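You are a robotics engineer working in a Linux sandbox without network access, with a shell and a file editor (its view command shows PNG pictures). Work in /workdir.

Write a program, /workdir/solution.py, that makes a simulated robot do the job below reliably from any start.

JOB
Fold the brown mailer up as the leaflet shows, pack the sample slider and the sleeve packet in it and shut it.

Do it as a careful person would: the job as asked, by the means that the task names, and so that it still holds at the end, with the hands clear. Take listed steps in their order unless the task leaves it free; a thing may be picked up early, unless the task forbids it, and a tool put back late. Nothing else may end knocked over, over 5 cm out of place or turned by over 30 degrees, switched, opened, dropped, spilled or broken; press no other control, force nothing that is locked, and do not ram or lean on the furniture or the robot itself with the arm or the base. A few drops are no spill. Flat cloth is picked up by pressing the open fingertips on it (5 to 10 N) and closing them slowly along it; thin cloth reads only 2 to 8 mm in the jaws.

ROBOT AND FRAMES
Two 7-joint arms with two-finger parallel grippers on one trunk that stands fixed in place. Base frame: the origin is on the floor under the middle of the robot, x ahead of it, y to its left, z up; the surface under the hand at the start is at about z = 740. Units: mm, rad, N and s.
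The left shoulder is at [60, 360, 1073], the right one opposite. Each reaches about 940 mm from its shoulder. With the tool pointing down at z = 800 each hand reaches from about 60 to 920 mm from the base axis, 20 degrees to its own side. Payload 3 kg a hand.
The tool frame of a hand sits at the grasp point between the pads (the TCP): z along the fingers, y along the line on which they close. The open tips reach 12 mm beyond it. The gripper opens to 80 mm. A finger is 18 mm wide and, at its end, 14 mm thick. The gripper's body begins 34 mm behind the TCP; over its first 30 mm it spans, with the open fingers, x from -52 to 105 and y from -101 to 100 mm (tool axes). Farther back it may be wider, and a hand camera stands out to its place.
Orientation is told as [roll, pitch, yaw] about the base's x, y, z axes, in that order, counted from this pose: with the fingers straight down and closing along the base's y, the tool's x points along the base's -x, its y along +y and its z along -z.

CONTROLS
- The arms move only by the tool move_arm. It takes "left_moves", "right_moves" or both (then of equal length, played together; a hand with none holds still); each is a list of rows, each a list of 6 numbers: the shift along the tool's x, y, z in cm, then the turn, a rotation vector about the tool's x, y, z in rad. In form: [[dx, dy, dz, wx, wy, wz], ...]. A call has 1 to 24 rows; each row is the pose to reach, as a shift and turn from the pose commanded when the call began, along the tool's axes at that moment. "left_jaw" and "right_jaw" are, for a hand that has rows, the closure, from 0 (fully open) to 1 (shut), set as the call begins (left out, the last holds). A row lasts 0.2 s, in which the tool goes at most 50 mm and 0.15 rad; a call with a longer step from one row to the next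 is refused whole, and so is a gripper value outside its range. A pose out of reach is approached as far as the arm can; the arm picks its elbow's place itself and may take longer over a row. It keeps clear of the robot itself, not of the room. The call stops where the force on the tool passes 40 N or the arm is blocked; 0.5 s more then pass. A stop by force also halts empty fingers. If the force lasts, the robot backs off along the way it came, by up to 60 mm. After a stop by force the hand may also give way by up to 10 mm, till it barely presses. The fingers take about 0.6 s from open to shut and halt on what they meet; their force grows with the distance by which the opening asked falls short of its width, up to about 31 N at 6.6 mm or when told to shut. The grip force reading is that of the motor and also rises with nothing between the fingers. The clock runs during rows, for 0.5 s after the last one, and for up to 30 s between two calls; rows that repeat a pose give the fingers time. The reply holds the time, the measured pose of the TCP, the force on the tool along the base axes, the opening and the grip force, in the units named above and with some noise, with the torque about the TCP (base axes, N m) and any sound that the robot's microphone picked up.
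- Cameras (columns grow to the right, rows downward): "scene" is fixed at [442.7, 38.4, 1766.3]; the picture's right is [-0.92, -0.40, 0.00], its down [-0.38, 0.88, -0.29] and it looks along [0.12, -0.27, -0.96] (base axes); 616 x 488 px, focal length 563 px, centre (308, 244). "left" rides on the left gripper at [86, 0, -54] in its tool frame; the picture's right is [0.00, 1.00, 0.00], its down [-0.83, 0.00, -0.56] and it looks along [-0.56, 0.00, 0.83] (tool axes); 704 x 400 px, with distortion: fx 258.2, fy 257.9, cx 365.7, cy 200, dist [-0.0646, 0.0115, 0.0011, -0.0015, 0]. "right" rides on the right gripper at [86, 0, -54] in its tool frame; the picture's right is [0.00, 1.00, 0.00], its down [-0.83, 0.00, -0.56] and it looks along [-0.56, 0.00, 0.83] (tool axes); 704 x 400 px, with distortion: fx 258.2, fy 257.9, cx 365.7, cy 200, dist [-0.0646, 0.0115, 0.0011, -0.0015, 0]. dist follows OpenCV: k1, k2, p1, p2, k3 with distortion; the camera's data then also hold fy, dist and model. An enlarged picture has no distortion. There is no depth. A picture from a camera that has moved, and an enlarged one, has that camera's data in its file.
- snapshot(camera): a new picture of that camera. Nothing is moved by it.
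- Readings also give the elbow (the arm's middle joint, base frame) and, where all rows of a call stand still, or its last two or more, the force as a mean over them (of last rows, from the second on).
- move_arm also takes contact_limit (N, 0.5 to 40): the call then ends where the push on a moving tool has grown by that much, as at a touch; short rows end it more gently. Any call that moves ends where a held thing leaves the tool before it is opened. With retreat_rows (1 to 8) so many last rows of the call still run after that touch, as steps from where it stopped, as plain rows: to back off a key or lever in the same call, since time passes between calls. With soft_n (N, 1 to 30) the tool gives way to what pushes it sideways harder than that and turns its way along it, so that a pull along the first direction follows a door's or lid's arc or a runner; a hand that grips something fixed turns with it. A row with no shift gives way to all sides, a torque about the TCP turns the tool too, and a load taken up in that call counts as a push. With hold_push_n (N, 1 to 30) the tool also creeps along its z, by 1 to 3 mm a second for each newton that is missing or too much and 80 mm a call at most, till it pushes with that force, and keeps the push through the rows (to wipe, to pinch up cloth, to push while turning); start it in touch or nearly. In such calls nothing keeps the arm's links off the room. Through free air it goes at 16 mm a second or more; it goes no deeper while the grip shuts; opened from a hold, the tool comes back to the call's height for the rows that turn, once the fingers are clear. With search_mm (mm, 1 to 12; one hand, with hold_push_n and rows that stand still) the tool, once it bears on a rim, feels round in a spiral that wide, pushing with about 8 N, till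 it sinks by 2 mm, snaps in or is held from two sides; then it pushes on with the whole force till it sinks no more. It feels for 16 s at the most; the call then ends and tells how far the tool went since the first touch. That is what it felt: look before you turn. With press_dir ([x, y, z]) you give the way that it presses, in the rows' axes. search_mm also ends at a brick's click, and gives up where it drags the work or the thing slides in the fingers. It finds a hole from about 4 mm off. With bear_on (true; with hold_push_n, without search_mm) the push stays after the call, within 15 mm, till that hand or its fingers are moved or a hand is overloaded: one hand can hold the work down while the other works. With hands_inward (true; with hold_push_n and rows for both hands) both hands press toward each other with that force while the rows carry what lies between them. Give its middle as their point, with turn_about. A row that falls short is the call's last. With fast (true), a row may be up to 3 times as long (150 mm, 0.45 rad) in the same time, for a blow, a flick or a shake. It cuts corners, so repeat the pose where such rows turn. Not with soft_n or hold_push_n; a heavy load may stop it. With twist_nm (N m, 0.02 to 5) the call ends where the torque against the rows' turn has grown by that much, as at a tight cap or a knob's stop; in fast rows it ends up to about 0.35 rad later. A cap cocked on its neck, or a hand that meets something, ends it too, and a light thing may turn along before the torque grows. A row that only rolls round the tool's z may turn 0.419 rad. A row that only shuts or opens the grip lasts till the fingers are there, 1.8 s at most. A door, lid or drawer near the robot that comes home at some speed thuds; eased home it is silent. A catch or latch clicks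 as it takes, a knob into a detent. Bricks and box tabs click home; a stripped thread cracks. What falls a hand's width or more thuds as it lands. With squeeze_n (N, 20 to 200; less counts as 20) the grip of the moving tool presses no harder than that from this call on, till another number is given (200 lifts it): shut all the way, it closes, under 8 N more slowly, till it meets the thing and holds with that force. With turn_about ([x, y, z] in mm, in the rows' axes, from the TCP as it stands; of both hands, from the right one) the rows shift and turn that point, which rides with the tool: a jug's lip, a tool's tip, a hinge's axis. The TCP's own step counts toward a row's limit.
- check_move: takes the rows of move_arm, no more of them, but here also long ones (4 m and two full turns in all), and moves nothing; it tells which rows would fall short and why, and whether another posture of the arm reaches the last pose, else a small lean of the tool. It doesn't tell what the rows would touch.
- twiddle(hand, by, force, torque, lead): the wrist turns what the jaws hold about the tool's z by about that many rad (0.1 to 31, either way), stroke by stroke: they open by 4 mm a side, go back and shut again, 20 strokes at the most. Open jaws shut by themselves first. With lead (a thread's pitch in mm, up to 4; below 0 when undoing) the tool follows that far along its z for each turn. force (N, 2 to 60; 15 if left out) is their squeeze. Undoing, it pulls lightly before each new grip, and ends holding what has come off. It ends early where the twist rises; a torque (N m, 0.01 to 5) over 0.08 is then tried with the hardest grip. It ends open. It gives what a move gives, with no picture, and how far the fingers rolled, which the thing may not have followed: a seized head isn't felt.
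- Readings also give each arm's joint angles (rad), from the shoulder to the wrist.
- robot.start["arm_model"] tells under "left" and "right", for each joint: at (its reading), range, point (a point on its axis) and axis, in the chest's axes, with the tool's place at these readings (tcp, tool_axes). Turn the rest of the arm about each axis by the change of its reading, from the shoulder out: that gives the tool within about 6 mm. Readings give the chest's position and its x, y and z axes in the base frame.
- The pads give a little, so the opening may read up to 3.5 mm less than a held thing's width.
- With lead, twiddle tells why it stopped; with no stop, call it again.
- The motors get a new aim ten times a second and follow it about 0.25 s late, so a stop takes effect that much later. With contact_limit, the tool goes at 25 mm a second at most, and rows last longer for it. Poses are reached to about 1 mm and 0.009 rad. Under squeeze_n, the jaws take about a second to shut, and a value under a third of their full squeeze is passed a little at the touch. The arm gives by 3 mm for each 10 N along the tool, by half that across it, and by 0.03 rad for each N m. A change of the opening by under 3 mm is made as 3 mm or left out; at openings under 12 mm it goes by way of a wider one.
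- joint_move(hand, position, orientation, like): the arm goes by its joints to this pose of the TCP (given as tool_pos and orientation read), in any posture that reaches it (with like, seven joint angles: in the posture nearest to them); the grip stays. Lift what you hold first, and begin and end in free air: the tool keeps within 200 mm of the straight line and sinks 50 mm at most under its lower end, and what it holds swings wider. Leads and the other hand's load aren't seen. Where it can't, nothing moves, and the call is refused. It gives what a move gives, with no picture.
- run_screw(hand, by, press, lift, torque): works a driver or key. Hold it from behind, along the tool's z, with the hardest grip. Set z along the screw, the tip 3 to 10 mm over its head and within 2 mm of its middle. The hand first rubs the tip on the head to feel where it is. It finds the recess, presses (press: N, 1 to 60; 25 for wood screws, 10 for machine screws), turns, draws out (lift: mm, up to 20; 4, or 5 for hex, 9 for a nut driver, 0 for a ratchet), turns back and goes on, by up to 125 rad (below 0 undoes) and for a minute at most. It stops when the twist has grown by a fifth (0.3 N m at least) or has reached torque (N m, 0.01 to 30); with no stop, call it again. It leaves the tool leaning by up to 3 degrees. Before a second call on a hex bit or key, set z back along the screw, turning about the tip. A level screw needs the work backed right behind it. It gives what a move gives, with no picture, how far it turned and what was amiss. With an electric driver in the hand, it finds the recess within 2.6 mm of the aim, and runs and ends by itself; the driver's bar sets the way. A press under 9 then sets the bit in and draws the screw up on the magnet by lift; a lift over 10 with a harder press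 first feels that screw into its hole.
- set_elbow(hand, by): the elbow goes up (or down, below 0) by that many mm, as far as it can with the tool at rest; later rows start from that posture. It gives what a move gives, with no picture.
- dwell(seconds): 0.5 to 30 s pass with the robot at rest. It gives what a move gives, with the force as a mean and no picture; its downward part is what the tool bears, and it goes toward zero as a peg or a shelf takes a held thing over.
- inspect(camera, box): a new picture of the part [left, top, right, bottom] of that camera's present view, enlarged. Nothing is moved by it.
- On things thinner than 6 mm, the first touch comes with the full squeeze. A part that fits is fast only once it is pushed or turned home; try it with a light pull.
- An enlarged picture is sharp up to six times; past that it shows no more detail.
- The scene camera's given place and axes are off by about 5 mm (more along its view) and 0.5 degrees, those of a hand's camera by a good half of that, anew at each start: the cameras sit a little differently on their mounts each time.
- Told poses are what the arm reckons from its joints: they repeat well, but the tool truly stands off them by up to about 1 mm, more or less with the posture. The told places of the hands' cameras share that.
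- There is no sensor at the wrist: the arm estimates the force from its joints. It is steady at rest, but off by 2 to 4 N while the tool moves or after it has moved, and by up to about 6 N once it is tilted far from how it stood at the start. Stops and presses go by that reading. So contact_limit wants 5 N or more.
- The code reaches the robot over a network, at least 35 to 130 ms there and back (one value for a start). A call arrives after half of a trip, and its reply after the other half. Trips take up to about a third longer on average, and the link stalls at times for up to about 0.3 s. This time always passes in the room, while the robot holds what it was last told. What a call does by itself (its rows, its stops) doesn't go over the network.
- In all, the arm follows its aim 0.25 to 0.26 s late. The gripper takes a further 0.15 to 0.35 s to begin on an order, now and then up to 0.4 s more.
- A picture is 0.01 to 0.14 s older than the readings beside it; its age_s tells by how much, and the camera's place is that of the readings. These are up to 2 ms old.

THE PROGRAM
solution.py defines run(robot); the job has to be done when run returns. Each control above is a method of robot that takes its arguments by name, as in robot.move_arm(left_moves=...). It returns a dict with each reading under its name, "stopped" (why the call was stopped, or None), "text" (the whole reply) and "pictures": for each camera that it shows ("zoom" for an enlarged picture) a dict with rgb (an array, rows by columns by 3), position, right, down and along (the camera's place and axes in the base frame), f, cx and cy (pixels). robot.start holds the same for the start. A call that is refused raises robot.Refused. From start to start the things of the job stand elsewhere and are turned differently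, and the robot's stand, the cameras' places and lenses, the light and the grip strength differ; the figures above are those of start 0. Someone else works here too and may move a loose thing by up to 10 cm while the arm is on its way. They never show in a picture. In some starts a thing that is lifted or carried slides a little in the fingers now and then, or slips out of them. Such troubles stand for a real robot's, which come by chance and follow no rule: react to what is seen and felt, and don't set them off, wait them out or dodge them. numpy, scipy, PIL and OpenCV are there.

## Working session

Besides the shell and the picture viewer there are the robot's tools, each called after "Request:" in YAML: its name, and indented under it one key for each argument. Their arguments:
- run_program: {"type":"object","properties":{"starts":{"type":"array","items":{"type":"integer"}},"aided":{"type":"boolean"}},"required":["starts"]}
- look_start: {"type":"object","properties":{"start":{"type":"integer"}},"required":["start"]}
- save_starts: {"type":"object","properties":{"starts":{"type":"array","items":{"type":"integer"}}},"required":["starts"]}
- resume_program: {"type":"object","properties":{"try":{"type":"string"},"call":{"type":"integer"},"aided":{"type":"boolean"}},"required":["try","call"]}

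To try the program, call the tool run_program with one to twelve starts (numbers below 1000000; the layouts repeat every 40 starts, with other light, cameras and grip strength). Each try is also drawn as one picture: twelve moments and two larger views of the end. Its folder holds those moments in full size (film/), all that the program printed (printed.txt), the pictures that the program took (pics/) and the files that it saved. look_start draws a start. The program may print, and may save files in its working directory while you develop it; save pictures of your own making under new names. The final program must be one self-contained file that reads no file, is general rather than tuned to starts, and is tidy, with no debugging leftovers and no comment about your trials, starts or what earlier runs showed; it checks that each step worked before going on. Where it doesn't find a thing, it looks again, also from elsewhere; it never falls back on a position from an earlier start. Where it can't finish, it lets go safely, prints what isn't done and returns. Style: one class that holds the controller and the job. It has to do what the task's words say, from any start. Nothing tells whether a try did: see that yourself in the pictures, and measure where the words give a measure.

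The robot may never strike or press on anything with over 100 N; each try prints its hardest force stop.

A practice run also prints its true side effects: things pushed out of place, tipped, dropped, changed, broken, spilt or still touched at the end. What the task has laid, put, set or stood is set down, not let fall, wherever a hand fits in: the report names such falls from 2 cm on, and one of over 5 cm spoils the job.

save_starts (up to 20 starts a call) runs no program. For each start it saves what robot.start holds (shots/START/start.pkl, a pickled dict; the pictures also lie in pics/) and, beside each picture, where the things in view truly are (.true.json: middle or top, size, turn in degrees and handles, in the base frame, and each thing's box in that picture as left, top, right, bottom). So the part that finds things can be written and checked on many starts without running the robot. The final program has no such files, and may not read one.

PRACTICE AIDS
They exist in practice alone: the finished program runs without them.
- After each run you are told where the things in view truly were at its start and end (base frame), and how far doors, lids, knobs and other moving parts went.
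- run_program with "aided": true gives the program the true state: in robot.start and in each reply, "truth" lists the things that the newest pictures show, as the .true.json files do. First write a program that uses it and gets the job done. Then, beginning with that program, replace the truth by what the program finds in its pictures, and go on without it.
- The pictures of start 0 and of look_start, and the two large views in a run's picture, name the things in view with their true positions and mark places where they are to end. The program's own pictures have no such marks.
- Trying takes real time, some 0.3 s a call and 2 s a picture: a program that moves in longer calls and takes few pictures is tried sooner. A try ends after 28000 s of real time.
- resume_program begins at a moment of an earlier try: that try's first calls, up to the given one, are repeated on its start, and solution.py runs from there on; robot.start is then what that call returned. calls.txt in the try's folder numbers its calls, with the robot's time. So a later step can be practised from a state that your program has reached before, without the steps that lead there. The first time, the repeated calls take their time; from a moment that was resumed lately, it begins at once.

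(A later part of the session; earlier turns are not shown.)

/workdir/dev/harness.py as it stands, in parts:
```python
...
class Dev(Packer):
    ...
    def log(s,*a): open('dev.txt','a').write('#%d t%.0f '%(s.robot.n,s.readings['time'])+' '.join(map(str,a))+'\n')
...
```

```bash
cd /workdir; cat > dev/t12.py <<'P'
import json,glob,re,numpy as np,sys
for d in sorted(sum([glob.glob('runs/%s*'%p) for p in sys.argv[1:]],[])):
    try: T=[(int(m[1]),m[2]) for m in re.finditer(r'#(\d+) t\d+ (\w+)',open(d+'/dev.txt').read())];L=[json.loads(l) for l in open(d+'/log.txt')]
    except Exception: continue
    last={}
    for i,r in enumerate(L):
        for k in('mailer','slider','packet'):
            if k in r['truth']:
                p=np.array(r['truth'][k],float)
                if k in last:
                    j,q=last[k];dist=np.linalg.norm((p-q)[:2])
                    near=min(np.linalg.norm((np.array(x[h+'_tool_pos'])-q[:3]))-(0 if k!='mailer' else 120) for x in L[j:i+1] for h in('left','right'))
                    if dist>8 and near>30 and p[2]<751:
                        print(d[5:],k,'calls',L[j]['n'],r['n'],'t',L[j]['time'],r['time'],'by %.0f'%dist,'turn %.0f'%(p[3]-q[3]),'near %.0f'%near,'in',[n for c,n in T if c>=r['n']][:1])
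                last[k]=i,p
P
python dev/t12.py 06 07
```

```text
062_start16 mailer calls 42 43 t 70.3 71.7 by 19 turn -7 near 32 in ['FAILED']
062_start16 mailer calls 43 44 t 71.7 73.2 by 18 turn -7 near 33 in ['FAILED']
062_start16 mailer calls 44 45 t 73.2 74.6 by 19 turn -8 near 32 in ['FAILED']
062_start16 mailer calls 45 46 t 74.6 76.2 by 18 turn -8 near 32 in ['FAILED']
062_start16 mailer calls 46 47 t 76.2 77.6 by 11 turn -7 near 37 in ['FAILED']
062_start16 mailer calls 48 49 t 79.0 80.5 by 9 turn -8 near 37 in ['FAILED']
062_start24 mailer calls 42 43 t 69.5 70.9 by 22 turn 1 near 34 in ['herd']
062_start24 mailer calls 43 44 t 70.9 72.3 by 25 turn 1 near 32 in ['herd']
062_start24 mailer calls 44 45 t 72.3 73.7 by 25 turn 2 near 32 in ['herd']
062_start24 mailer calls 45 46 t 73.7 75.0 by 25 turn 2 near 31 in ['herd']
062_start29 mailer calls 30 31 t 48.1 49.5 by 24 turn -4 near 37 in ['herd']
062_start29 mailer calls 31 32 t 49.5 50.9 by 23 turn -4 near 40 in ['herd']
062_start29 mailer calls 32 33 t 50.9 52.3 by 23 turn -4 near 41 in ['herd']
062_start29 mailer calls 33 34 t 52.3 53.7 by 23 turn -5 near 43 in ['herd']
062_start29 mailer calls 34 35 t 53.7 55.1 by 23 turn -4 near 43 in ['herd']
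062_start29 mailer calls 35 36 t 55.1 56.5 by 23 turn -4 near 43 in ['herd']
062_start29 mailer calls 36 37 t 56.5 57.9 by 23 turn -5 near 44 in ['herd']
062_start29 slider calls 88 89 t 163.8 169.2 by 31 turn -11 near 127 in ['inspect']
064_start16 mailer calls 43 44 t 74.1 75.5 by 21 turn -6 near 32 in ['herd']
064_start16 mailer calls 44 45 t 75.5 77.0 by 21 turn -7 near 31 in ['herd']
064_start16 mailer calls 50 51 t 84.2 85.6 by 8 turn -7 near 37 in ['herd']
064_start16 mailer calls 71 72 t 116.7 118.1 by 9 turn -9 near 44 in ['herd']
064_start16 mailer calls 72 73 t 118.1 119.5 by 9 turn -9 near 43 in ['herd']
064_start16 mailer calls 73 74 t 119.5 120.9 by 9 turn -8 near 42 in ['herd']
064_start16 mailer calls 74 75 t 120.9 122.4 by 8 turn -9 near 41 in ['herd']
064_start16 packet calls 159 160 t 311.3 316.8 by 31 turn 2 near 144 in ['inspect']
064_start24 mailer calls 43 44 t 72.5 73.9 by 25 turn 3 near 49 in ['herd']
064_start24 mailer calls 44 45 t 73.9 75.3 by 29 turn 2 near 47 in ['herd']
064_start24 mailer calls 45 46 t 75.3 76.7 by 30 turn 2 near 46 in ['herd']
066_start0 mailer calls 43 44 t 72.9 74.3 by 29 turn 6 near 47 in ['herd']
066_start0 mailer calls 44 45 t 74.3 75.6 by 34 turn 8 near 44 in ['herd']
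066_start0 mailer calls 45 46 t 75.6 77.0 by 32 turn 7 near 41 in ['herd']
066_start0 mailer calls 46 47 t 77.0 78.3 by 31 turn 7 near 40 in ['herd']
066_start0 mailer calls 47 48 t 78.3 79.7 by 29 turn 7 near 37 in ['herd']
066_start0 mailer calls 48 49 t 79.7 81.0 by 14 turn 7 near 45 in ['herd']
066_start1 mailer calls 55 56 t 91.8 93.1 by 22 turn 6 near 41 in ['herd']
066_start1 mailer calls 56 57 t 93.1 94.5 by 24 turn 7 near 47 in ['herd']
066_start1 mailer calls 57 58 t 94.5 95.8 by 24 turn 8 near 48 in ['herd']
066_start1 mailer calls 58 59 t 95.8 97.2 by 23 turn 7 near 49 in ['herd']
066_start1 mailer calls 59 60 t 97.2 98.6 by 23 turn 7 near 50 in ['herd']
066_start1 mailer calls 60 61 t 98.6 100.0 by 12 turn 7 near 49 in ['herd']
066_start1 mailer calls 62 63 t 101.3 102.7 by 8 turn 7 near 47 in ['herd']
066_start10 mailer calls 46 47 t 82.9 84.4 by 16 turn 7 near 31 in ['herd']
066_start10 mailer calls 48 49 t 85.8 87.3 by 8 turn -355 near 38 in ['herd']
066_start10 mailer calls 63 64 t 106.8 108.3 by 10 turn 8 near 41 in ['herd']
066_start10 mailer calls 64 65 t 108.3 109.8 by 10 turn 9 near 43 in ['herd']
066_start10 mailer calls 65 66 t 109.8 111.2 by 9 turn 9 near 43 in ['herd']
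066_start10 mailer calls 66 67 t 111.2 112.7 by 11 turn 9 near 43 in ['herd']
066_start10 mailer calls 67 68 t 112.7 114.1 by 10 turn 9 near 43 in ['herd']
066_start10 mailer calls 68 69 t 114.1 115.6 by 9 turn 9 near 44 in ['herd']
066_start10 mailer calls 69 70 t 115.6 117.0 by 10 turn 9 near 42 in ['herd']
066_start10 mailer calls 70 71 t 117.0 118.5 by 10 turn 8 near 41 in ['herd']
066_start10 mailer calls 71 72 t 118.5 119.9 by 9 turn 9 near 40 in ['herd']
066_start12 mailer calls 43 44 t 75.3 77.5 by 21 turn -7 near 30 in ['herd']
066_start12 mailer calls 46 47 t 80.3 81.8 by 22 turn -7 near 30 in ['herd']
066_start12 mailer calls 47 48 t 81.8 83.2 by 19 turn -7 near 31 in ['herd']
066_start12 mailer calls 48 49 t 83.2 84.6 by 15 turn -8 near 35 in ['herd']
066_start12 mailer calls 50 51 t 86.0 87.5 by 8 turn -8 near 38 in ['herd']
066_start12 mailer calls 51 52 t 87.5 88.9 by 9 turn -7 near 37 in ['herd']
066_start12 mailer calls 52 53 t 88.9 90.3 by 8 turn -8 near 38 in ['herd']
066_start12 mailer calls 79 80 t 131.8 133.3 by 9 turn -8 near 42 in ['herd']
066_start12 mailer calls 80 81 t 133.3 134.7 by 9 turn -9 near 44 in ['herd']
066_start12 mailer calls 81 82 t 134.7 136.2 by 10 turn -8 near 45 in ['herd']
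066_start12 mailer calls 82 83 t 136.2 137.6 by 10 turn -9 near 45 in ['herd']
066_start12 mailer calls 83 84 t 137.6 139.0 by 10 turn -9 near 45 in ['herd']
066_start12 mailer calls 84 85 t 139.0 140.4 by 9 turn -9 near 45 in ['herd']
066_start12 mailer calls 85 86 t 140.4 141.8 by 10 turn -8 near 44 in ['herd']
066_start12 mailer calls 86 87 t 141.8 143.2 by 9 turn -9 near 43 in ['herd']
066_start12 mailer calls 87 88 t 143.2 144.7 by 9 turn -9 near 41 in ['herd']
066_start18 mailer calls 43 44 t 72.5 73.9 by 16 turn 3 near 52 in ['herd']
066_start18 mailer calls 44 45 t 73.9 75.2 by 19 turn 5 near 50 in ['herd']
066_start18 mailer calls 45 46 t 75.2 76.6 by 18 turn 5 near 49 in ['herd']
066_start18 mailer calls 46 47 t 76.6 78.0 by 17 turn 4 near 46 in ['herd']
066_start18 mailer calls 47 48 t 78.0 79.3 by 18 turn 5 near 44 in ['herd']
066_start18 mailer calls 48 49 t 79.3 80.7 by 17 turn 4 near 43 in ['herd']
066_start18 packet calls 136 137 t 269.7 275.1 by 43 turn 0 near 136 in ['inspect']
066_start20 mailer calls 47 48 t 76.5 77.9 by 17 turn -5 near 34 in ['herd']
066_start20 mailer calls 49 50 t 79.3 80.6 by 9 turn -7 near 36 in ['herd']
066_start20 mailer calls 51 52 t 82.0 83.4 by 8 turn -7 near 40 in ['herd']
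066_start20 packet calls 60 61 t 96.1 97.7 by 50 turn 5 near 44 in ['pick_up']
066_start20 mailer calls 87 88 t 133.7 135.1 by 9 turn -8 near 41 in ['herd']
066_start20 mailer calls 88 89 t 135.1 136.4 by 10 turn -9 near 44 in ['herd']
066_start20 mailer calls 89 90 t 136.4 137.8 by 9 turn -9 near 45 in ['herd']
066_start20 mailer calls 90 91 t 137.8 139.1 by 10 turn -9 near 45 in ['herd']
066_start20 mailer calls 91 92 t 139.1 140.5 by 9 turn -8 near 45 in ['herd']
066_start20 mailer calls 92 93 t 140.5 141.8 by 9 turn -9 near 45 in ['herd']
066_start20 mailer calls 93 94 t 141.8 143.2 by 9 turn -9 near 44 in ['herd']
066_start20 mailer calls 94 95 t 143.2 144.6 by 9 turn -8 near 43 in ['herd']
066_start20 mailer calls 95 96 t 144.6 145.9 by 9 turn -9 near 41 in ['herd']
066_start24 mailer calls 43 44 t 74.2 75.6 by 25 turn 3 near 49 in ['herd']
066_start24 mailer calls 44 45 t 75.6 77.0 by 30 turn 2 near 47 in ['herd']
066_start24 mailer calls 45 46 t 77.0 78.4 by 28 turn 2 near 47 in ['herd']
066_start25 mailer calls 46 47 t 86.2 87.6 by 25 turn 3 near 31 in ['herd']
066_start25 mailer calls 47 48 t 87.6 89.0 by 25 turn 3 near 33 in ['herd']
066_start25 mailer calls 73 74 t 127.8 129.2 by 9 turn 8 near 43 in ['herd']
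066_start25 mailer calls 74 75 t 129.2 130.6 by 9 turn 8 near 45 in ['herd']
066_start25 mailer calls 75 76 t 130.6 132.1 by 9 turn 9 near 45 in ['herd']
066_start25 mailer calls 76 77 t 132.1 133.5 by 9 turn 8 near 45 in ['herd']
066_start25 mailer calls 77 78 t 133.5 134.9 by 9 turn 8 near 46 in ['herd']
066_start25 mailer calls 78 79 t 134.9 136.3 by 9 turn 9 near 45 in ['herd']
066_start25 mailer calls 79 80 t 136.3 137.7 by 9 turn 8 near 44 in ['herd']
066_start25 mailer calls 80 81 t 137.7 139.2 by 9 turn 9 near 42 in ['herd']
066_start25 mailer calls 81 82 t 139.2 140.6 by 9 turn 8 near 40 in ['herd']
066_start32 mailer calls 43 44 t 73.7 75.1 by 18 turn -4 near 37 in ['herd']
066_start32 mailer calls 44 45 t 75.1 76.6 by 24 turn -3 near 36 in ['herd']
066_start32 mailer calls 45 46 t 76.6 78.0 by 24 turn -3 near 37 in ['herd']
066_start32 mailer calls 46 47 t 78.0 79.4 by 24 turn -3 near 38 in ['herd']
066_start36 mailer calls 43 44 t 72.9 74.3 by 19 turn -4 near 34 in ['herd']
066_start36 mailer calls 44 45 t 74.3 75.6 by 18 turn -5 near 35 in ['herd']
066_start36 mailer calls 45 46 t 75.6 77.0 by 18 turn -6 near 36 in ['herd']
066_start36 mailer calls 46 47 t 77.0 78.3 by 18 turn -5 near 36 in ['herd']
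066_start36 mailer calls 47 48 t 78.3 79.7 by 17 turn -5 near 37 in ['herd']
066_start36 mailer calls 48 49 t 79.7 81.1 by 18 turn -5 near 36 in ['herd']
066_start38 mailer calls 47 48 t 82.5 83.8 by 15 turn -7 near 36 in ['herd']
066_start38 mailer calls 77 78 t 129.4 130.8 by 9 turn -7 near 42 in ['herd']
066_start38 mailer calls 78 79 t 130.8 132.2 by 10 turn -9 near 44 in ['herd']
066_start38 mailer calls 79 80 t 132.2 133.6 by 9 turn -9 near 45 in ['herd']
066_start38 mailer calls 80 81 t 133.6 135.0 by 9 turn -9 near 45 in ['herd']
066_start38 mailer calls 81 82 t 135.0 136.6 by 10 turn -9 near 44 in ['herd']
066_start38 mailer calls 82 83 t 136.6 138.0 by 9 turn -9 near 45 in ['herd']
066_start38 mailer calls 83 84 t 138.0 139.3 by 9 turn -8 near 43 in ['herd']
066_start38 mailer calls 84 85 t 139.3 140.8 by 8 turn -9 near 43 in ['herd']
066_start38 mailer calls 85 86 t 140.8 142.2 by 10 turn -9 near 40 in ['herd']
071_start0 mailer calls 43 44 t 71.4 72.7 by 29 turn 6 near 47 in ['herd']
071_start0 mailer calls 44 45 t 72.7 74.2 by 34 turn 7 near 44 in ['herd']
071_start0 mailer calls 45 46 t 74.2 75.6 by 31 turn 8 near 42 in ['herd']
071_start0 mailer calls 46 47 t 75.6 77.0 by 31 turn 7 near 39 in ['herd']
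071_start0 mailer calls 47 48 t 77.0 78.3 by 30 turn 7 near 36 in ['herd']
071_start0 mailer calls 48 49 t 78.3 79.7 by 14 turn 7 near 45 in ['herd']
071_start0 mailer calls 50 51 t 81.0 82.4 by 8 turn 7 near 46 in ['herd']
071_start1 mailer calls 55 56 t 94.2 95.5 by 22 turn 6 near 41 in ['herd']
071_start1 mailer calls 56 57 t 95.5 96.9 by 24 turn 8 near 47 in ['herd']
071_start1 mailer calls 57 58 t 96.9 98.2 by 23 turn 7 near 49 in ['herd']
071_start1 mailer calls 58 59 t 98.2 99.6 by 24 turn 7 near 50 in ['herd']
071_start1 mailer calls 59 60 t 99.6 101.0 by 22 turn 7 near 50 in ['herd']
071_start1 mailer calls 60 61 t 101.0 102.3 by 13 turn 8 near 50 in ['herd']
071_start1 mailer calls 65 66 t 107.8 109.1 by 8 turn 8 near 43 in ['herd']
071_start1 packet calls 326 327 t 592.2 593.8 by 37 turn 4 near 42 in ['pick_up']
071_start10 mailer calls 46 47 t 82.1 83.5 by 16 turn 7 near 33 in ['herd']
071_start10 mailer calls 63 64 t 106.6 108.0 by 10 turn 8 near 42 in ['herd']
071_start10 mailer calls 64 65 t 108.0 109.5 by 9 turn 9 near 43 in ['herd']
071_start10 mailer calls 65 66 t 109.5 110.9 by 9 turn 9 near 44 in ['herd']
071_start10 mailer calls 66 67 t 110.9 112.4 by 9 turn 9 near 45 in ['herd']
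071_start10 mailer calls 67 68 t 112.4 113.8 by 9 turn 8 near 45 in ['herd']
071_start10 mailer calls 68 69 t 113.8 115.3 by 9 turn 9 near 44 in ['herd']
071_start10 mailer calls 69 70 t 115.3 116.7 by 9 turn 9 near 44 in ['herd']
071_start10 mailer calls 70 71 t 116.7 118.2 by 10 turn 8 near 41 in ['herd']
071_start10 mailer calls 71 72 t 118.2 119.6 by 9 turn 9 near 40 in ['herd']
071_start12 mailer calls 43 44 t 74.4 75.9 by 20 turn -6 near 31 in ['herd']
071_start12 mailer calls 46 47 t 78.8 80.2 by 21 turn -8 near 30 in ['herd']
071_start12 mailer calls 47 48 t 80.2 81.7 by 21 turn -7 near 30 in ['herd']
071_start12 mailer calls 48 49 t 81.7 83.1 by 13 turn -8 near 37 in ['herd']
071_start12 mailer calls 49 50 t 83.1 84.5 by 9 turn -7 near 40 in ['herd']
071_start12 mailer calls 51 52 t 85.9 87.3 by 9 turn -7 near 36 in ['herd']
071_start12 mailer calls 52 53 t 87.3 88.7 by 8 turn -8 near 38 in ['herd']
071_start12 mailer calls 53 54 t 88.7 90.2 by 8 turn -7 near 39 in ['herd']
071_start12 mailer calls 79 80 t 131.2 132.8 by 9 turn -7 near 43 in ['herd']
071_start12 mailer calls 80 81 t 132.8 134.2 by 10 turn -9 near 44 in ['herd']
071_start12 mailer calls 81 82 t 134.2 135.7 by 9 turn -9 near 45 in ['herd']
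071_start12 mailer calls 82 83 t 135.7 137.1 by 9 turn -9 near 45 in ['herd']
071_start12 mailer calls 83 84 t 137.1 138.5 by 9 turn -8 near 45 in ['herd']
071_start12 mailer calls 84 85 t 138.5 139.9 by 10 turn -9 near 44 in ['herd']
071_start12 mailer calls 85 86 t 139.9 141.3 by 9 turn -9 near 43 in ['herd']
071_start12 mailer calls 86 87 t 141.3 142.7 by 10 turn -9 near 41 in ['herd']
071_start12 mailer calls 87 88 t 142.7 144.1 by 9 turn -9 near 40 in ['herd']
071_start18 mailer calls 31 32 t 52.2 53.5 by 16 turn 4 near 51 in ['herd']
071_start18 mailer calls 32 33 t 53.5 54.9 by 18 turn 4 near 50 in ['herd']
071_start18 mailer calls 33 34 t 54.9 56.3 by 18 turn 4 near 49 in ['herd']
071_start18 mailer calls 34 35 t 56.3 57.6 by 18 turn 5 near 46 in ['herd']
071_start18 mailer calls 35 36 t 57.6 59.0 by 17 turn 5 near 44 in ['herd']
071_start18 mailer calls 36 37 t 59.0 60.4 by 17 turn 4 near 42 in ['herd']
071_start18 packet calls 125 127 t 247.1 252.7 by 44 turn -11 near 129 in ['fold_earsR']
071_start18 packet calls 127 128 t 252.7 253.4 by 9 turn 0 near 131 in ['fold_earsR']
071_start2 mailer calls 43 44 t 76.8 78.3 by 26 turn 6 near 38 in ['herd']
071_start2 mailer calls 44 45 t 78.3 79.7 by 26 turn 7 near 44 in ['herd']
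071_start2 mailer calls 45 46 t 79.7 81.1 by 25 turn 7 near 46 in ['herd']
071_start2 mailer calls 46 47 t 81.1 82.5 by 25 turn 7 near 48 in ['herd']
071_start2 mailer calls 47 48 t 82.5 83.9 by 24 turn 6 near 50 in ['herd']
071_start24 mailer calls 43 44 t 72.8 74.1 by 25 turn 3 near 49 in ['herd']
071_start24 mailer calls 44 45 t 74.1 75.5 by 30 turn 2 near 47 in ['herd']
071_start24 mailer calls 45 46 t 75.5 76.9 by 28 turn 2 near 47 in ['herd']
071_start3 mailer calls 43 44 t 70.6 72.0 by 26 turn -1 near 34 in ['herd']
071_start3 mailer calls 44 45 t 72.0 73.4 by 29 turn -1 near 35 in ['herd']
071_start3 mailer calls 45 46 t 73.4 74.7 by 28 turn -1 near 36 in ['herd']
071_start3 mailer calls 46 47 t 74.7 76.1 by 28 turn -1 near 37 in ['herd']
071_start38 mailer calls 47 48 t 83.3 84.7 by 16 turn -6 near 36 in ['herd']
071_start38 mailer calls 80 81 t 134.6 135.9 by 10 turn -7 near 41 in ['herd']
071_start38 mailer calls 81 82 t 135.9 137.3 by 9 turn -9 near 44 in ['herd']
071_start38 mailer calls 82 83 t 137.3 138.7 by 9 turn -9 near 45 in ['herd']
071_start38 mailer calls 83 84 t 138.7 140.2 by 9 turn -9 near 45 in ['herd']
071_start38 mailer calls 84 85 t 140.2 141.6 by 9 turn -9 near 45 in ['herd']
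071_start38 mailer calls 85 86 t 141.6 143.0 by 9 turn -8 near 45 in ['herd']
071_start38 mailer calls 86 87 t 143.0 144.4 by 9 turn -9 near 43 in ['herd']
071_start38 mailer calls 87 88 t 144.4 145.8 by 9 turn -9 near 42 in ['herd']
071_start38 mailer calls 88 89 t 145.8 147.2 by 9 turn -9 near 40 in ['herd']
072_start0 mailer calls 43 44 t 72.0 73.3 by 30 turn 6 near 47 in ['herd']
072_start0 mailer calls 44 45 t 73.3 74.7 by 33 turn 8 near 45 in ['herd']
072_start0 mailer calls 45 46 t 74.7 76.0 by 31 turn 7 near 42 in ['herd']
072_start0 mailer calls 46 47 t 76.0 77.5 by 30 turn 7 near 39 in ['herd']
072_start0 mailer calls 47 48 t 77.5 78.9 by 31 turn 7 near 37 in ['herd']
072_start0 mailer calls 48 49 t 78.9 80.2 by 14 turn 7 near 45 in ['herd']
072_start0 mailer calls 97 98 t 157.1 158.4 by 18 turn -5 near 38 in ['herd']
072_start10 mailer calls 46 47 t 78.7 80.2 by 17 turn 7 near 31 in ['herd']
072_start10 mailer calls 48 49 t 81.6 83.0 by 9 turn -356 near 38 in ['herd']
072_start10 mailer calls 63 64 t 104.5 105.9 by 10 turn 8 near 41 in ['herd']
072_start10 mailer calls 64 65 t 105.9 107.4 by 10 turn 9 near 42 in ['herd']
072_start10 mailer calls 65 66 t 107.4 108.8 by 10 turn 9 near 44 in ['herd']
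072_start10 mailer calls 66 67 t 108.8 110.3 by 10 turn 9 near 43 in ['herd']
072_start10 mailer calls 67 68 t 110.3 111.7 by 9 turn 8 near 44 in ['herd']
072_start10 mailer calls 68 69 t 111.7 113.2 by 10 turn 10 near 43 in ['herd']
072_start10 mailer calls 69 70 t 113.2 114.6 by 9 turn 8 near 43 in ['herd']
072_start10 mailer calls 70 71 t 114.6 116.1 by 10 turn 9 near 40 in ['herd']
072_start10 mailer calls 71 72 t 116.1 117.5 by 10 turn 9 near 39 in ['herd']
072_start11 mailer calls 43 44 t 68.9 70.2 by 28 turn -5 near 32 in ['herd']
072_start11 mailer calls 44 45 t 70.2 71.6 by 27 turn -6 near 36 in ['herd']
072_start11 mailer calls 45 46 t 71.6 73.0 by 27 turn -5 near 38 in ['herd']
072_start11 mailer calls 46 47 t 73.0 74.3 by 28 turn -6 near 40 in ['herd']
072_start11 mailer calls 47 48 t 74.3 75.7 by 16 turn -6 near 45 in ['herd']
072_start12 mailer calls 45 46 t 74.8 76.2 by 21 turn -8 near 30 in ['herd']
072_start12 mailer calls 47 48 t 77.8 79.2 by 20 turn -7 near 32 in ['herd']
072_start12 mailer calls 48 49 t 79.2 80.7 by 13 turn -8 near 36 in ['herd']
072_start12 mailer calls 49 50 t 80.7 82.1 by 9 turn -7 near 40 in ['herd']
072_start12 mailer calls 51 52 t 83.5 84.9 by 9 turn -7 near 37 in ['herd']
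072_start12 mailer calls 53 54 t 86.3 87.7 by 8 turn -7 near 39 in ['herd']
072_start12 mailer calls 79 80 t 127.2 128.7 by 8 turn -8 near 43 in ['herd']
072_start12 mailer calls 80 81 t 128.7 130.1 by 11 turn -9 near 42 in ['herd']
072_start12 mailer calls 81 82 t 130.1 131.5 by 9 turn -9 near 44 in ['herd']
072_start12 mailer calls 82 83 t 131.5 132.9 by 9 turn -8 near 45 in ['herd']
072_start12 mailer calls 83 84 t 132.9 134.3 by 11 turn -9 near 43 in ['herd']
072_start12 mailer calls 84 85 t 134.3 135.7 by 9 turn -9 near 44 in ['herd']
072_start12 mailer calls 85 86 t 135.7 137.2 by 10 turn -8 near 42 in ['herd']
072_start12 mailer calls 86 87 t 137.2 138.6 by 9 turn -9 near 41 in ['herd']
072_start12 mailer calls 87 88 t 138.6 140.0 by 10 turn -9 near 39 in ['herd']
072_start12 mailer calls 125 128 t 207.4 209.7 by 20 turn 7 near 63 in ['herd']
072_start13 mailer calls 43 44 t 70.3 71.6 by 13 turn -5 near 48 in ['herd']
072_start13 mailer calls 44 45 t 71.6 73.0 by 14 turn -5 near 49 in ['herd']
072_start13 mailer calls 45 46 t 73.0 74.3 by 14 turn -5 near 48 in ['herd']
072_start13 mailer calls 46 47 t 74.3 75.7 by 13 turn -4 near 47 in ['herd']
072_start14 mailer calls 43 44 t 71.0 72.3 by 12 turn 5 near 46 in ['herd']
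072_start14 mailer calls 44 45 t 72.3 73.7 by 15 turn 6 near 43 in ['herd']
072_start14 mailer calls 45 46 t 73.7 75.1 by 14 turn 6 near 41 in ['herd']
072_start14 mailer calls 46 47 t 75.1 76.5 by 15 turn 6 near 39 in ['herd']
072_start14 mailer calls 47 48 t 76.5 77.9 by 13 turn 5 near 38 in ['herd']
072_start14 mailer calls 48 49 t 77.9 79.2 by 12 turn 6 near 36 in ['herd']
072_start14 slider calls 107 109 t 195.8 201.3 by 52 turn 15 near 145 in ['fold_earsL']
072_start18 mailer calls 31 32 t 50.6 51.9 by 14 turn 5 near 38 in ['herd']
072_start18 mailer calls 32 33 t 51.9 54.1 by 17 turn 5 near 37 in ['herd']
072_start18 mailer calls 33 34 t 54.1 55.4 by 18 turn 5 near 37 in ['herd']
072_start18 mailer calls 34 35 t 55.4 56.8 by 17 turn 5 near 38 in ['herd']
072_start18 mailer calls 35 36 t 56.8 58.1 by 17 turn 5 near 39 in ['herd']
072_start18 mailer calls 36 37 t 58.1 59.5 by 17 turn 5 near 41 in ['herd']
072_start18 packet calls 143 170 t 272.9 329.3 by 44 turn -16 near 111 in ['square_upR']
072_start18 packet calls 185 186 t 357.4 362.8 by 52 turn -58 near 82 in ['roll_sideR']
072_start39 mailer calls 89 90 t 153.8 155.2 by 13 turn -2 near 41 in ['herd']
072_start39 mailer calls 90 91 t 155.2 156.7 by 14 turn -1 near 41 in ['herd']
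072_start39 mailer calls 131 134 t 232.0 234.5 by 23 turn -10 near 62 in ['herd']
072_start39 mailer calls 151 152 t 257.3 259.5 by 11 turn 4 near 41 in ['herd']
072_start39 mailer calls 152 153 t 259.5 260.9 by 14 turn 5 near 39 in ['herd']
072_start4 mailer calls 31 32 t 52.6 54.1 by 17 turn 2 near 37 in ['herd']
072_start4 mailer calls 51 52 t 80.9 82.3 by 16 turn 5 near 49 in ['herd']
072_start4 mailer calls 52 53 t 82.3 83.8 by 19 turn 6 near 46 in ['herd']
072_start4 mailer calls 53 54 t 83.8 86.0 by 17 turn 5 near 44 in ['herd']
072_start4 mailer calls 54 55 t 86.0 87.4 by 17 turn 5 near 40 in ['herd']
072_start4 mailer calls 55 56 t 87.4 88.8 by 17 turn 5 near 38 in ['herd']
072_start4 mailer calls 56 57 t 88.8 90.2 by 17 turn 6 near 36 in ['herd']
072_start7 mailer calls 43 44 t 70.3 71.7 by 8 turn 5 near 49 in ['herd']
072_start7 mailer calls 44 45 t 71.7 73.1 by 9 turn 5 near 49 in ['herd']
072_start7 mailer calls 45 46 t 73.1 74.5 by 9 turn 6 near 47 in ['herd']
072_start8 mailer calls 43 44 t 74.6 76.0 by 14 turn 6 near 51 in ['herd']
072_start8 mailer calls 44 45 t 76.0 77.5 by 16 turn 6 near 50 in ['herd']
072_start8 mailer calls 45 46 t 77.5 79.0 by 15 turn 7 near 47 in ['herd']
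072_start8 mailer calls 46 47 t 79.0 80.4 by 15 turn 6 near 44 in ['herd']
073_start0 mailer calls 43 44 t 72.3 73.7 by 29 turn 6 near 48 in ['herd']
073_start0 mailer calls 44 45 t 73.7 75.0 by 33 turn 7 near 45 in ['herd']
073_start0 mailer calls 45 46 t 75.0 76.4 by 32 turn 8 near 41 in ['herd']
073_start0 mailer calls 46 47 t 76.4 77.7 by 30 turn 6 near 39 in ['herd']
073_start0 mailer calls 47 48 t 77.7 79.1 by 31 turn 8 near 37 in ['herd']
073_start0 mailer calls 48 49 t 79.1 80.4 by 15 turn 7 near 45 in ['herd']
073_start10 mailer calls 46 47 t 81.7 83.1 by 16 turn 7 near 31 in ['herd']
073_start10 mailer calls 63 64 t 105.8 107.2 by 9 turn 8 near 42 in ['herd']
073_start10 mailer calls 64 65 t 107.2 108.7 by 10 turn 9 near 42 in ['herd']
073_start10 mailer calls 65 66 t 108.7 110.2 by 11 turn 9 near 44 in ['herd']
073_start10 mailer calls 66 67 t 110.2 111.6 by 9 turn 9 near 46 in ['herd']
073_start10 mailer calls 67 68 t 111.6 113.0 by 9 turn 8 near 45 in ['herd']
073_start10 mailer calls 68 69 t 113.0 114.5 by 9 turn 10 near 45 in ['herd']
073_start10 mailer calls 69 70 t 114.5 115.9 by 9 turn 8 near 44 in ['herd']
073_start10 mailer calls 70 71 t 115.9 117.4 by 9 turn 9 near 43 in ['herd']
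073_start10 mailer calls 71 72 t 117.4 118.8 by 9 turn 9 near 42 in ['herd']
073_start12 packet calls 24 26 t 49.0 50.6 by 51 turn 0 near 42 in ['pick_up']
073_start12 packet calls 26 27 t 50.6 52.8 by 49 turn -1 near 52 in ['pick_up']
073_start12 mailer calls 53 54 t 91.0 92.4 by 21 turn -6 near 30 in ['herd']
073_start12 mailer calls 56 57 t 95.3 96.7 by 21 turn -6 near 30 in ['herd']
073_start12 mailer calls 57 58 t 96.7 98.1 by 21 turn -8 near 31 in ['herd']
073_start12 mailer calls 58 59 t 98.1 99.5 by 13 turn -7 near 36 in ['herd']
073_start12 mailer calls 59 60 t 99.5 100.9 by 9 turn -8 near 41 in ['herd']
073_start12 mailer calls 61 62 t 102.4 103.8 by 8 turn -7 near 37 in ['herd']
073_start12 mailer calls 62 63 t 103.8 105.2 by 9 turn -8 near 37 in ['herd']
073_start12 mailer calls 63 64 t 105.2 106.6 by 8 turn -7 near 39 in ['herd']
073_start12 mailer calls 89 90 t 145.4 146.9 by 9 turn -9 near 42 in ['herd']
073_start12 mailer calls 90 91 t 146.9 148.4 by 10 turn -8 near 43 in ['herd']
073_start12 mailer calls 91 92 t 148.4 149.9 by 9 turn -9 near 45 in ['herd']
073_start12 mailer calls 92 93 t 149.9 151.3 by 9 turn -8 near 46 in ['herd']
073_start12 mailer calls 93 94 t 151.3 152.7 by 9 turn -9 near 46 in ['herd']
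073_start12 mailer calls 94 95 t 152.7 154.1 by 9 turn -9 near 45 in ['herd']
073_start12 mailer calls 95 96 t 154.1 155.5 by 9 turn -8 near 44 in ['herd']
073_start12 mailer calls 96 97 t 155.5 156.9 by 9 turn -9 near 42 in ['herd']
073_start12 mailer calls 97 98 t 156.9 158.4 by 9 turn -9 near 41 in ['herd']
073_start15 mailer calls 31 32 t 53.3 54.7 by 11 turn 6 near 50 in ['herd']
073_start15 mailer calls 32 33 t 54.7 56.0 by 13 turn 7 near 46 in ['herd']
073_start15 mailer calls 33 34 t 56.0 57.4 by 13 turn 7 near 44 in ['herd']
073_start15 mailer calls 34 35 t 57.4 58.8 by 12 turn 7 near 42 in ['herd']
073_start15 mailer calls 35 36 t 58.8 60.1 by 10 turn 7 near 41 in ['herd']
073_start17 mailer calls 31 32 t 51.0 52.4 by 17 turn 6 near 45 in ['herd']
073_start17 mailer calls 32 33 t 52.4 53.8 by 17 turn 6 near 46 in ['herd']
073_start17 mailer calls 33 34 t 53.8 55.1 by 17 turn 6 near 46 in ['herd']
073_start17 mailer calls 34 35 t 55.1 56.5 by 17 turn 6 near 47 in ['herd']
073_start17 mailer calls 35 36 t 56.5 57.9 by 17 turn 6 near 47 in ['herd']
073_start17 mailer calls 265 266 t 499.6 503.4 by 27 turn 19 near 132 in ['packslider']
073_start19 mailer calls 31 32 t 53.3 54.7 by 10 turn -7 near 51 in ['herd']
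073_start19 mailer calls 32 33 t 54.7 56.1 by 11 turn -8 near 48 in ['herd']
073_start19 mailer calls 33 34 t 56.1 57.5 by 10 turn -8 near 45 in ['herd']
073_start21 mailer calls 43 44 t 72.3 73.7 by 14 turn 4 near 37 in ['herd']
073_start21 mailer calls 44 45 t 73.7 75.1 by 19 turn 5 near 33 in ['herd']
073_start21 mailer calls 45 46 t 75.1 76.5 by 17 turn 6 near 32 in ['herd']
073_start21 mailer calls 46 47 t 76.5 77.9 by 17 turn 5 near 32 in ['herd']
073_start22 mailer calls 43 44 t 72.4 73.8 by 19 turn 4 near 33 in ['herd']
073_start22 mailer calls 44 45 t 73.8 75.2 by 22 turn 4 near 30 in ['herd']
073_start23 mailer calls 43 44 t 74.4 75.8 by 20 turn -5 near 44 in ['herd']
073_start23 mailer calls 44 45 t 75.8 77.4 by 20 turn -6 near 40 in ['herd']
073_start23 mailer calls 45 46 t 77.4 78.8 by 21 turn -5 near 38 in ['herd']
073_start23 mailer calls 46 47 t 78.8 80.3 by 20 turn -6 near 36 in ['herd']
073_start23 mailer calls 47 48 t 80.3 81.7 by 19 turn -6 near 34 in ['herd']
073_start23 slider calls 298 300 t 562.3 563.9 by 68 turn 4 near 42 in ['pick_up']
073_start26 mailer calls 31 32 t 51.7 53.1 by 15 turn -4 near 34 in ['herd']
073_start26 mailer calls 32 33 t 53.1 54.5 by 20 turn -4 near 32 in ['herd']
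073_start26 mailer calls 33 34 t 54.5 55.9 by 20 turn -4 near 34 in ['herd']
073_start26 mailer calls 34 35 t 55.9 57.4 by 19 turn -3 near 35 in ['herd']
073_start26 packet calls 291 293 t 550.9 552.6 by 37 turn 0 near 42 in ['pick_up']
073_start26 packet calls 293 294 t 552.6 554.8 by 58 turn 2 near 38 in ['pick_up']
073_start26 mailer calls 306 307 t 573.2 576.6 by 10 turn -5 near 133 in ['packpacket']
073_start27 mailer calls 33 34 t 53.4 54.7 by 37 turn 1 near 31 in ['herd']
073_start27 mailer calls 34 35 t 54.7 56.1 by 37 turn 1 near 31 in ['herd']
075_start19 mailer calls 31 32 t 52.0 53.5 by 9 turn -6 near 51 in ['herd']
075_start19 mailer calls 32 33 t 53.5 54.9 by 12 turn -8 near 48 in ['herd']
075_start19 mailer calls 33 34 t 54.9 56.3 by 11 turn -8 near 45 in ['herd']
075_start22 mailer calls 43 44 t 77.3 78.7 by 19 turn 4 near 33 in ['herd']
075_start22 mailer calls 44 45 t 78.7 80.2 by 21 turn 4 near 30 in ['herd']
075_start28 packet calls 36 38 t 67.8 69.9 by 52 turn 1 near 41 in ['pick_up']
075_start28 slider calls 128 130 t 233.7 239.3 by 63 turn 18 near 150 in ['fold_earsL']
075_start30 mailer calls 55 56 t 96.9 98.3 by 33 turn 5 near 51 in ['herd']
075_start30 mailer calls 56 57 t 98.3 99.6 by 37 turn 6 near 48 in ['herd']
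075_start30 mailer calls 57 58 t 99.6 101.0 by 36 turn 5 near 45 in ['herd']
075_start30 mailer calls 58 59 t 101.0 102.4 by 34 turn 6 near 42 in ['herd']
075_start30 mailer calls 59 60 t 102.4 103.7 by 34 turn 5 near 39 in ['herd']
075_start30 packet calls 307 309 t 577.8 579.4 by 51 turn -7 near 41 in ['pick_up']
075_start30 packet calls 309 310 t 579.4 581.6 by 41 turn -5 near 51 in ['pick_up']
075_start31 mailer calls 32 33 t 52.3 53.7 by 8 turn -8 near 45 in ['herd']
075_start31 mailer calls 33 34 t 53.7 55.1 by 8 turn -7 near 44 in ['herd']
075_start31 mailer calls 34 35 t 55.1 56.4 by 10 turn -8 near 42 in ['herd']
075_start31 mailer calls 35 36 t 56.4 57.8 by 9 turn -8 near 38 in ['herd']
075_start31 mailer calls 36 37 t 57.8 59.2 by 9 turn -8 near 38 in ['herd']
075_start31 mailer calls 37 38 t 59.2 60.5 by 9 turn -8 near 37 in ['herd']
075_start31 mailer calls 38 39 t 60.5 61.9 by 8 turn -8 near 39 in ['herd']
075_start31 mailer calls 52 53 t 79.7 81.1 by 10 turn -8 near 41 in ['herd']
075_start31 mailer calls 53 54 t 81.1 82.5 by 11 turn -9 near 41 in ['herd']
075_start31 mailer calls 54 55 t 82.5 83.8 by 9 turn -9 near 43 in ['herd']
075_start31 mailer calls 55 56 t 83.8 85.2 by 9 turn -8 near 44 in ['herd']
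075_start31 mailer calls 56 57 t 85.2 86.6 by 11 turn -9 near 43 in ['herd']
075_start31 mailer calls 57 58 t 86.6 87.9 by 9 turn -9 near 44 in ['herd']
075_start31 mailer calls 58 59 t 87.9 89.3 by 9 turn -9 near 42 in ['herd']
075_start31 mailer calls 59 60 t 89.3 90.7 by 10 turn -8 near 41 in ['herd']
075_start31 mailer calls 60 61 t 90.7 92.0 by 9 turn -9 near 40 in ['herd']
075_start33 mailer calls 43 44 t 73.7 75.1 by 21 turn -3 near 44 in ['herd']
075_start33 mailer calls 44 45 t 75.1 76.5 by 22 turn -4 near 46 in ['herd']
075_start33 mailer calls 45 46 t 76.5 77.8 by 21 turn -5 near 48 in ['herd']
075_start33 mailer calls 46 47 t 77.8 79.2 by 21 turn -4 near 48 in ['herd']
075_start33 mailer calls 47 48 t 79.2 80.6 by 21 turn -4 near 48 in ['herd']
075_start33 mailer calls 48 49 t 80.6 82.0 by 22 turn -4 near 47 in ['herd']
075_start34 mailer calls 55 56 t 97.1 98.5 by 31 turn 0 near 48 in ['herd']
075_start34 mailer calls 56 57 t 98.5 99.9 by 35 turn -1 near 46 in ['herd']
075_start34 mailer calls 57 58 t 99.9 101.3 by 35 turn -1 near 47 in ['herd']
075_start37 mailer calls 31 32 t 52.8 54.1 by 20 turn -4 near 37 in ['herd']
075_start37 mailer calls 32 33 t 54.1 55.5 by 22 turn -4 near 35 in ['herd']
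075_start37 mailer calls 33 34 t 55.5 56.9 by 21 turn -3 near 33 in ['herd']
```

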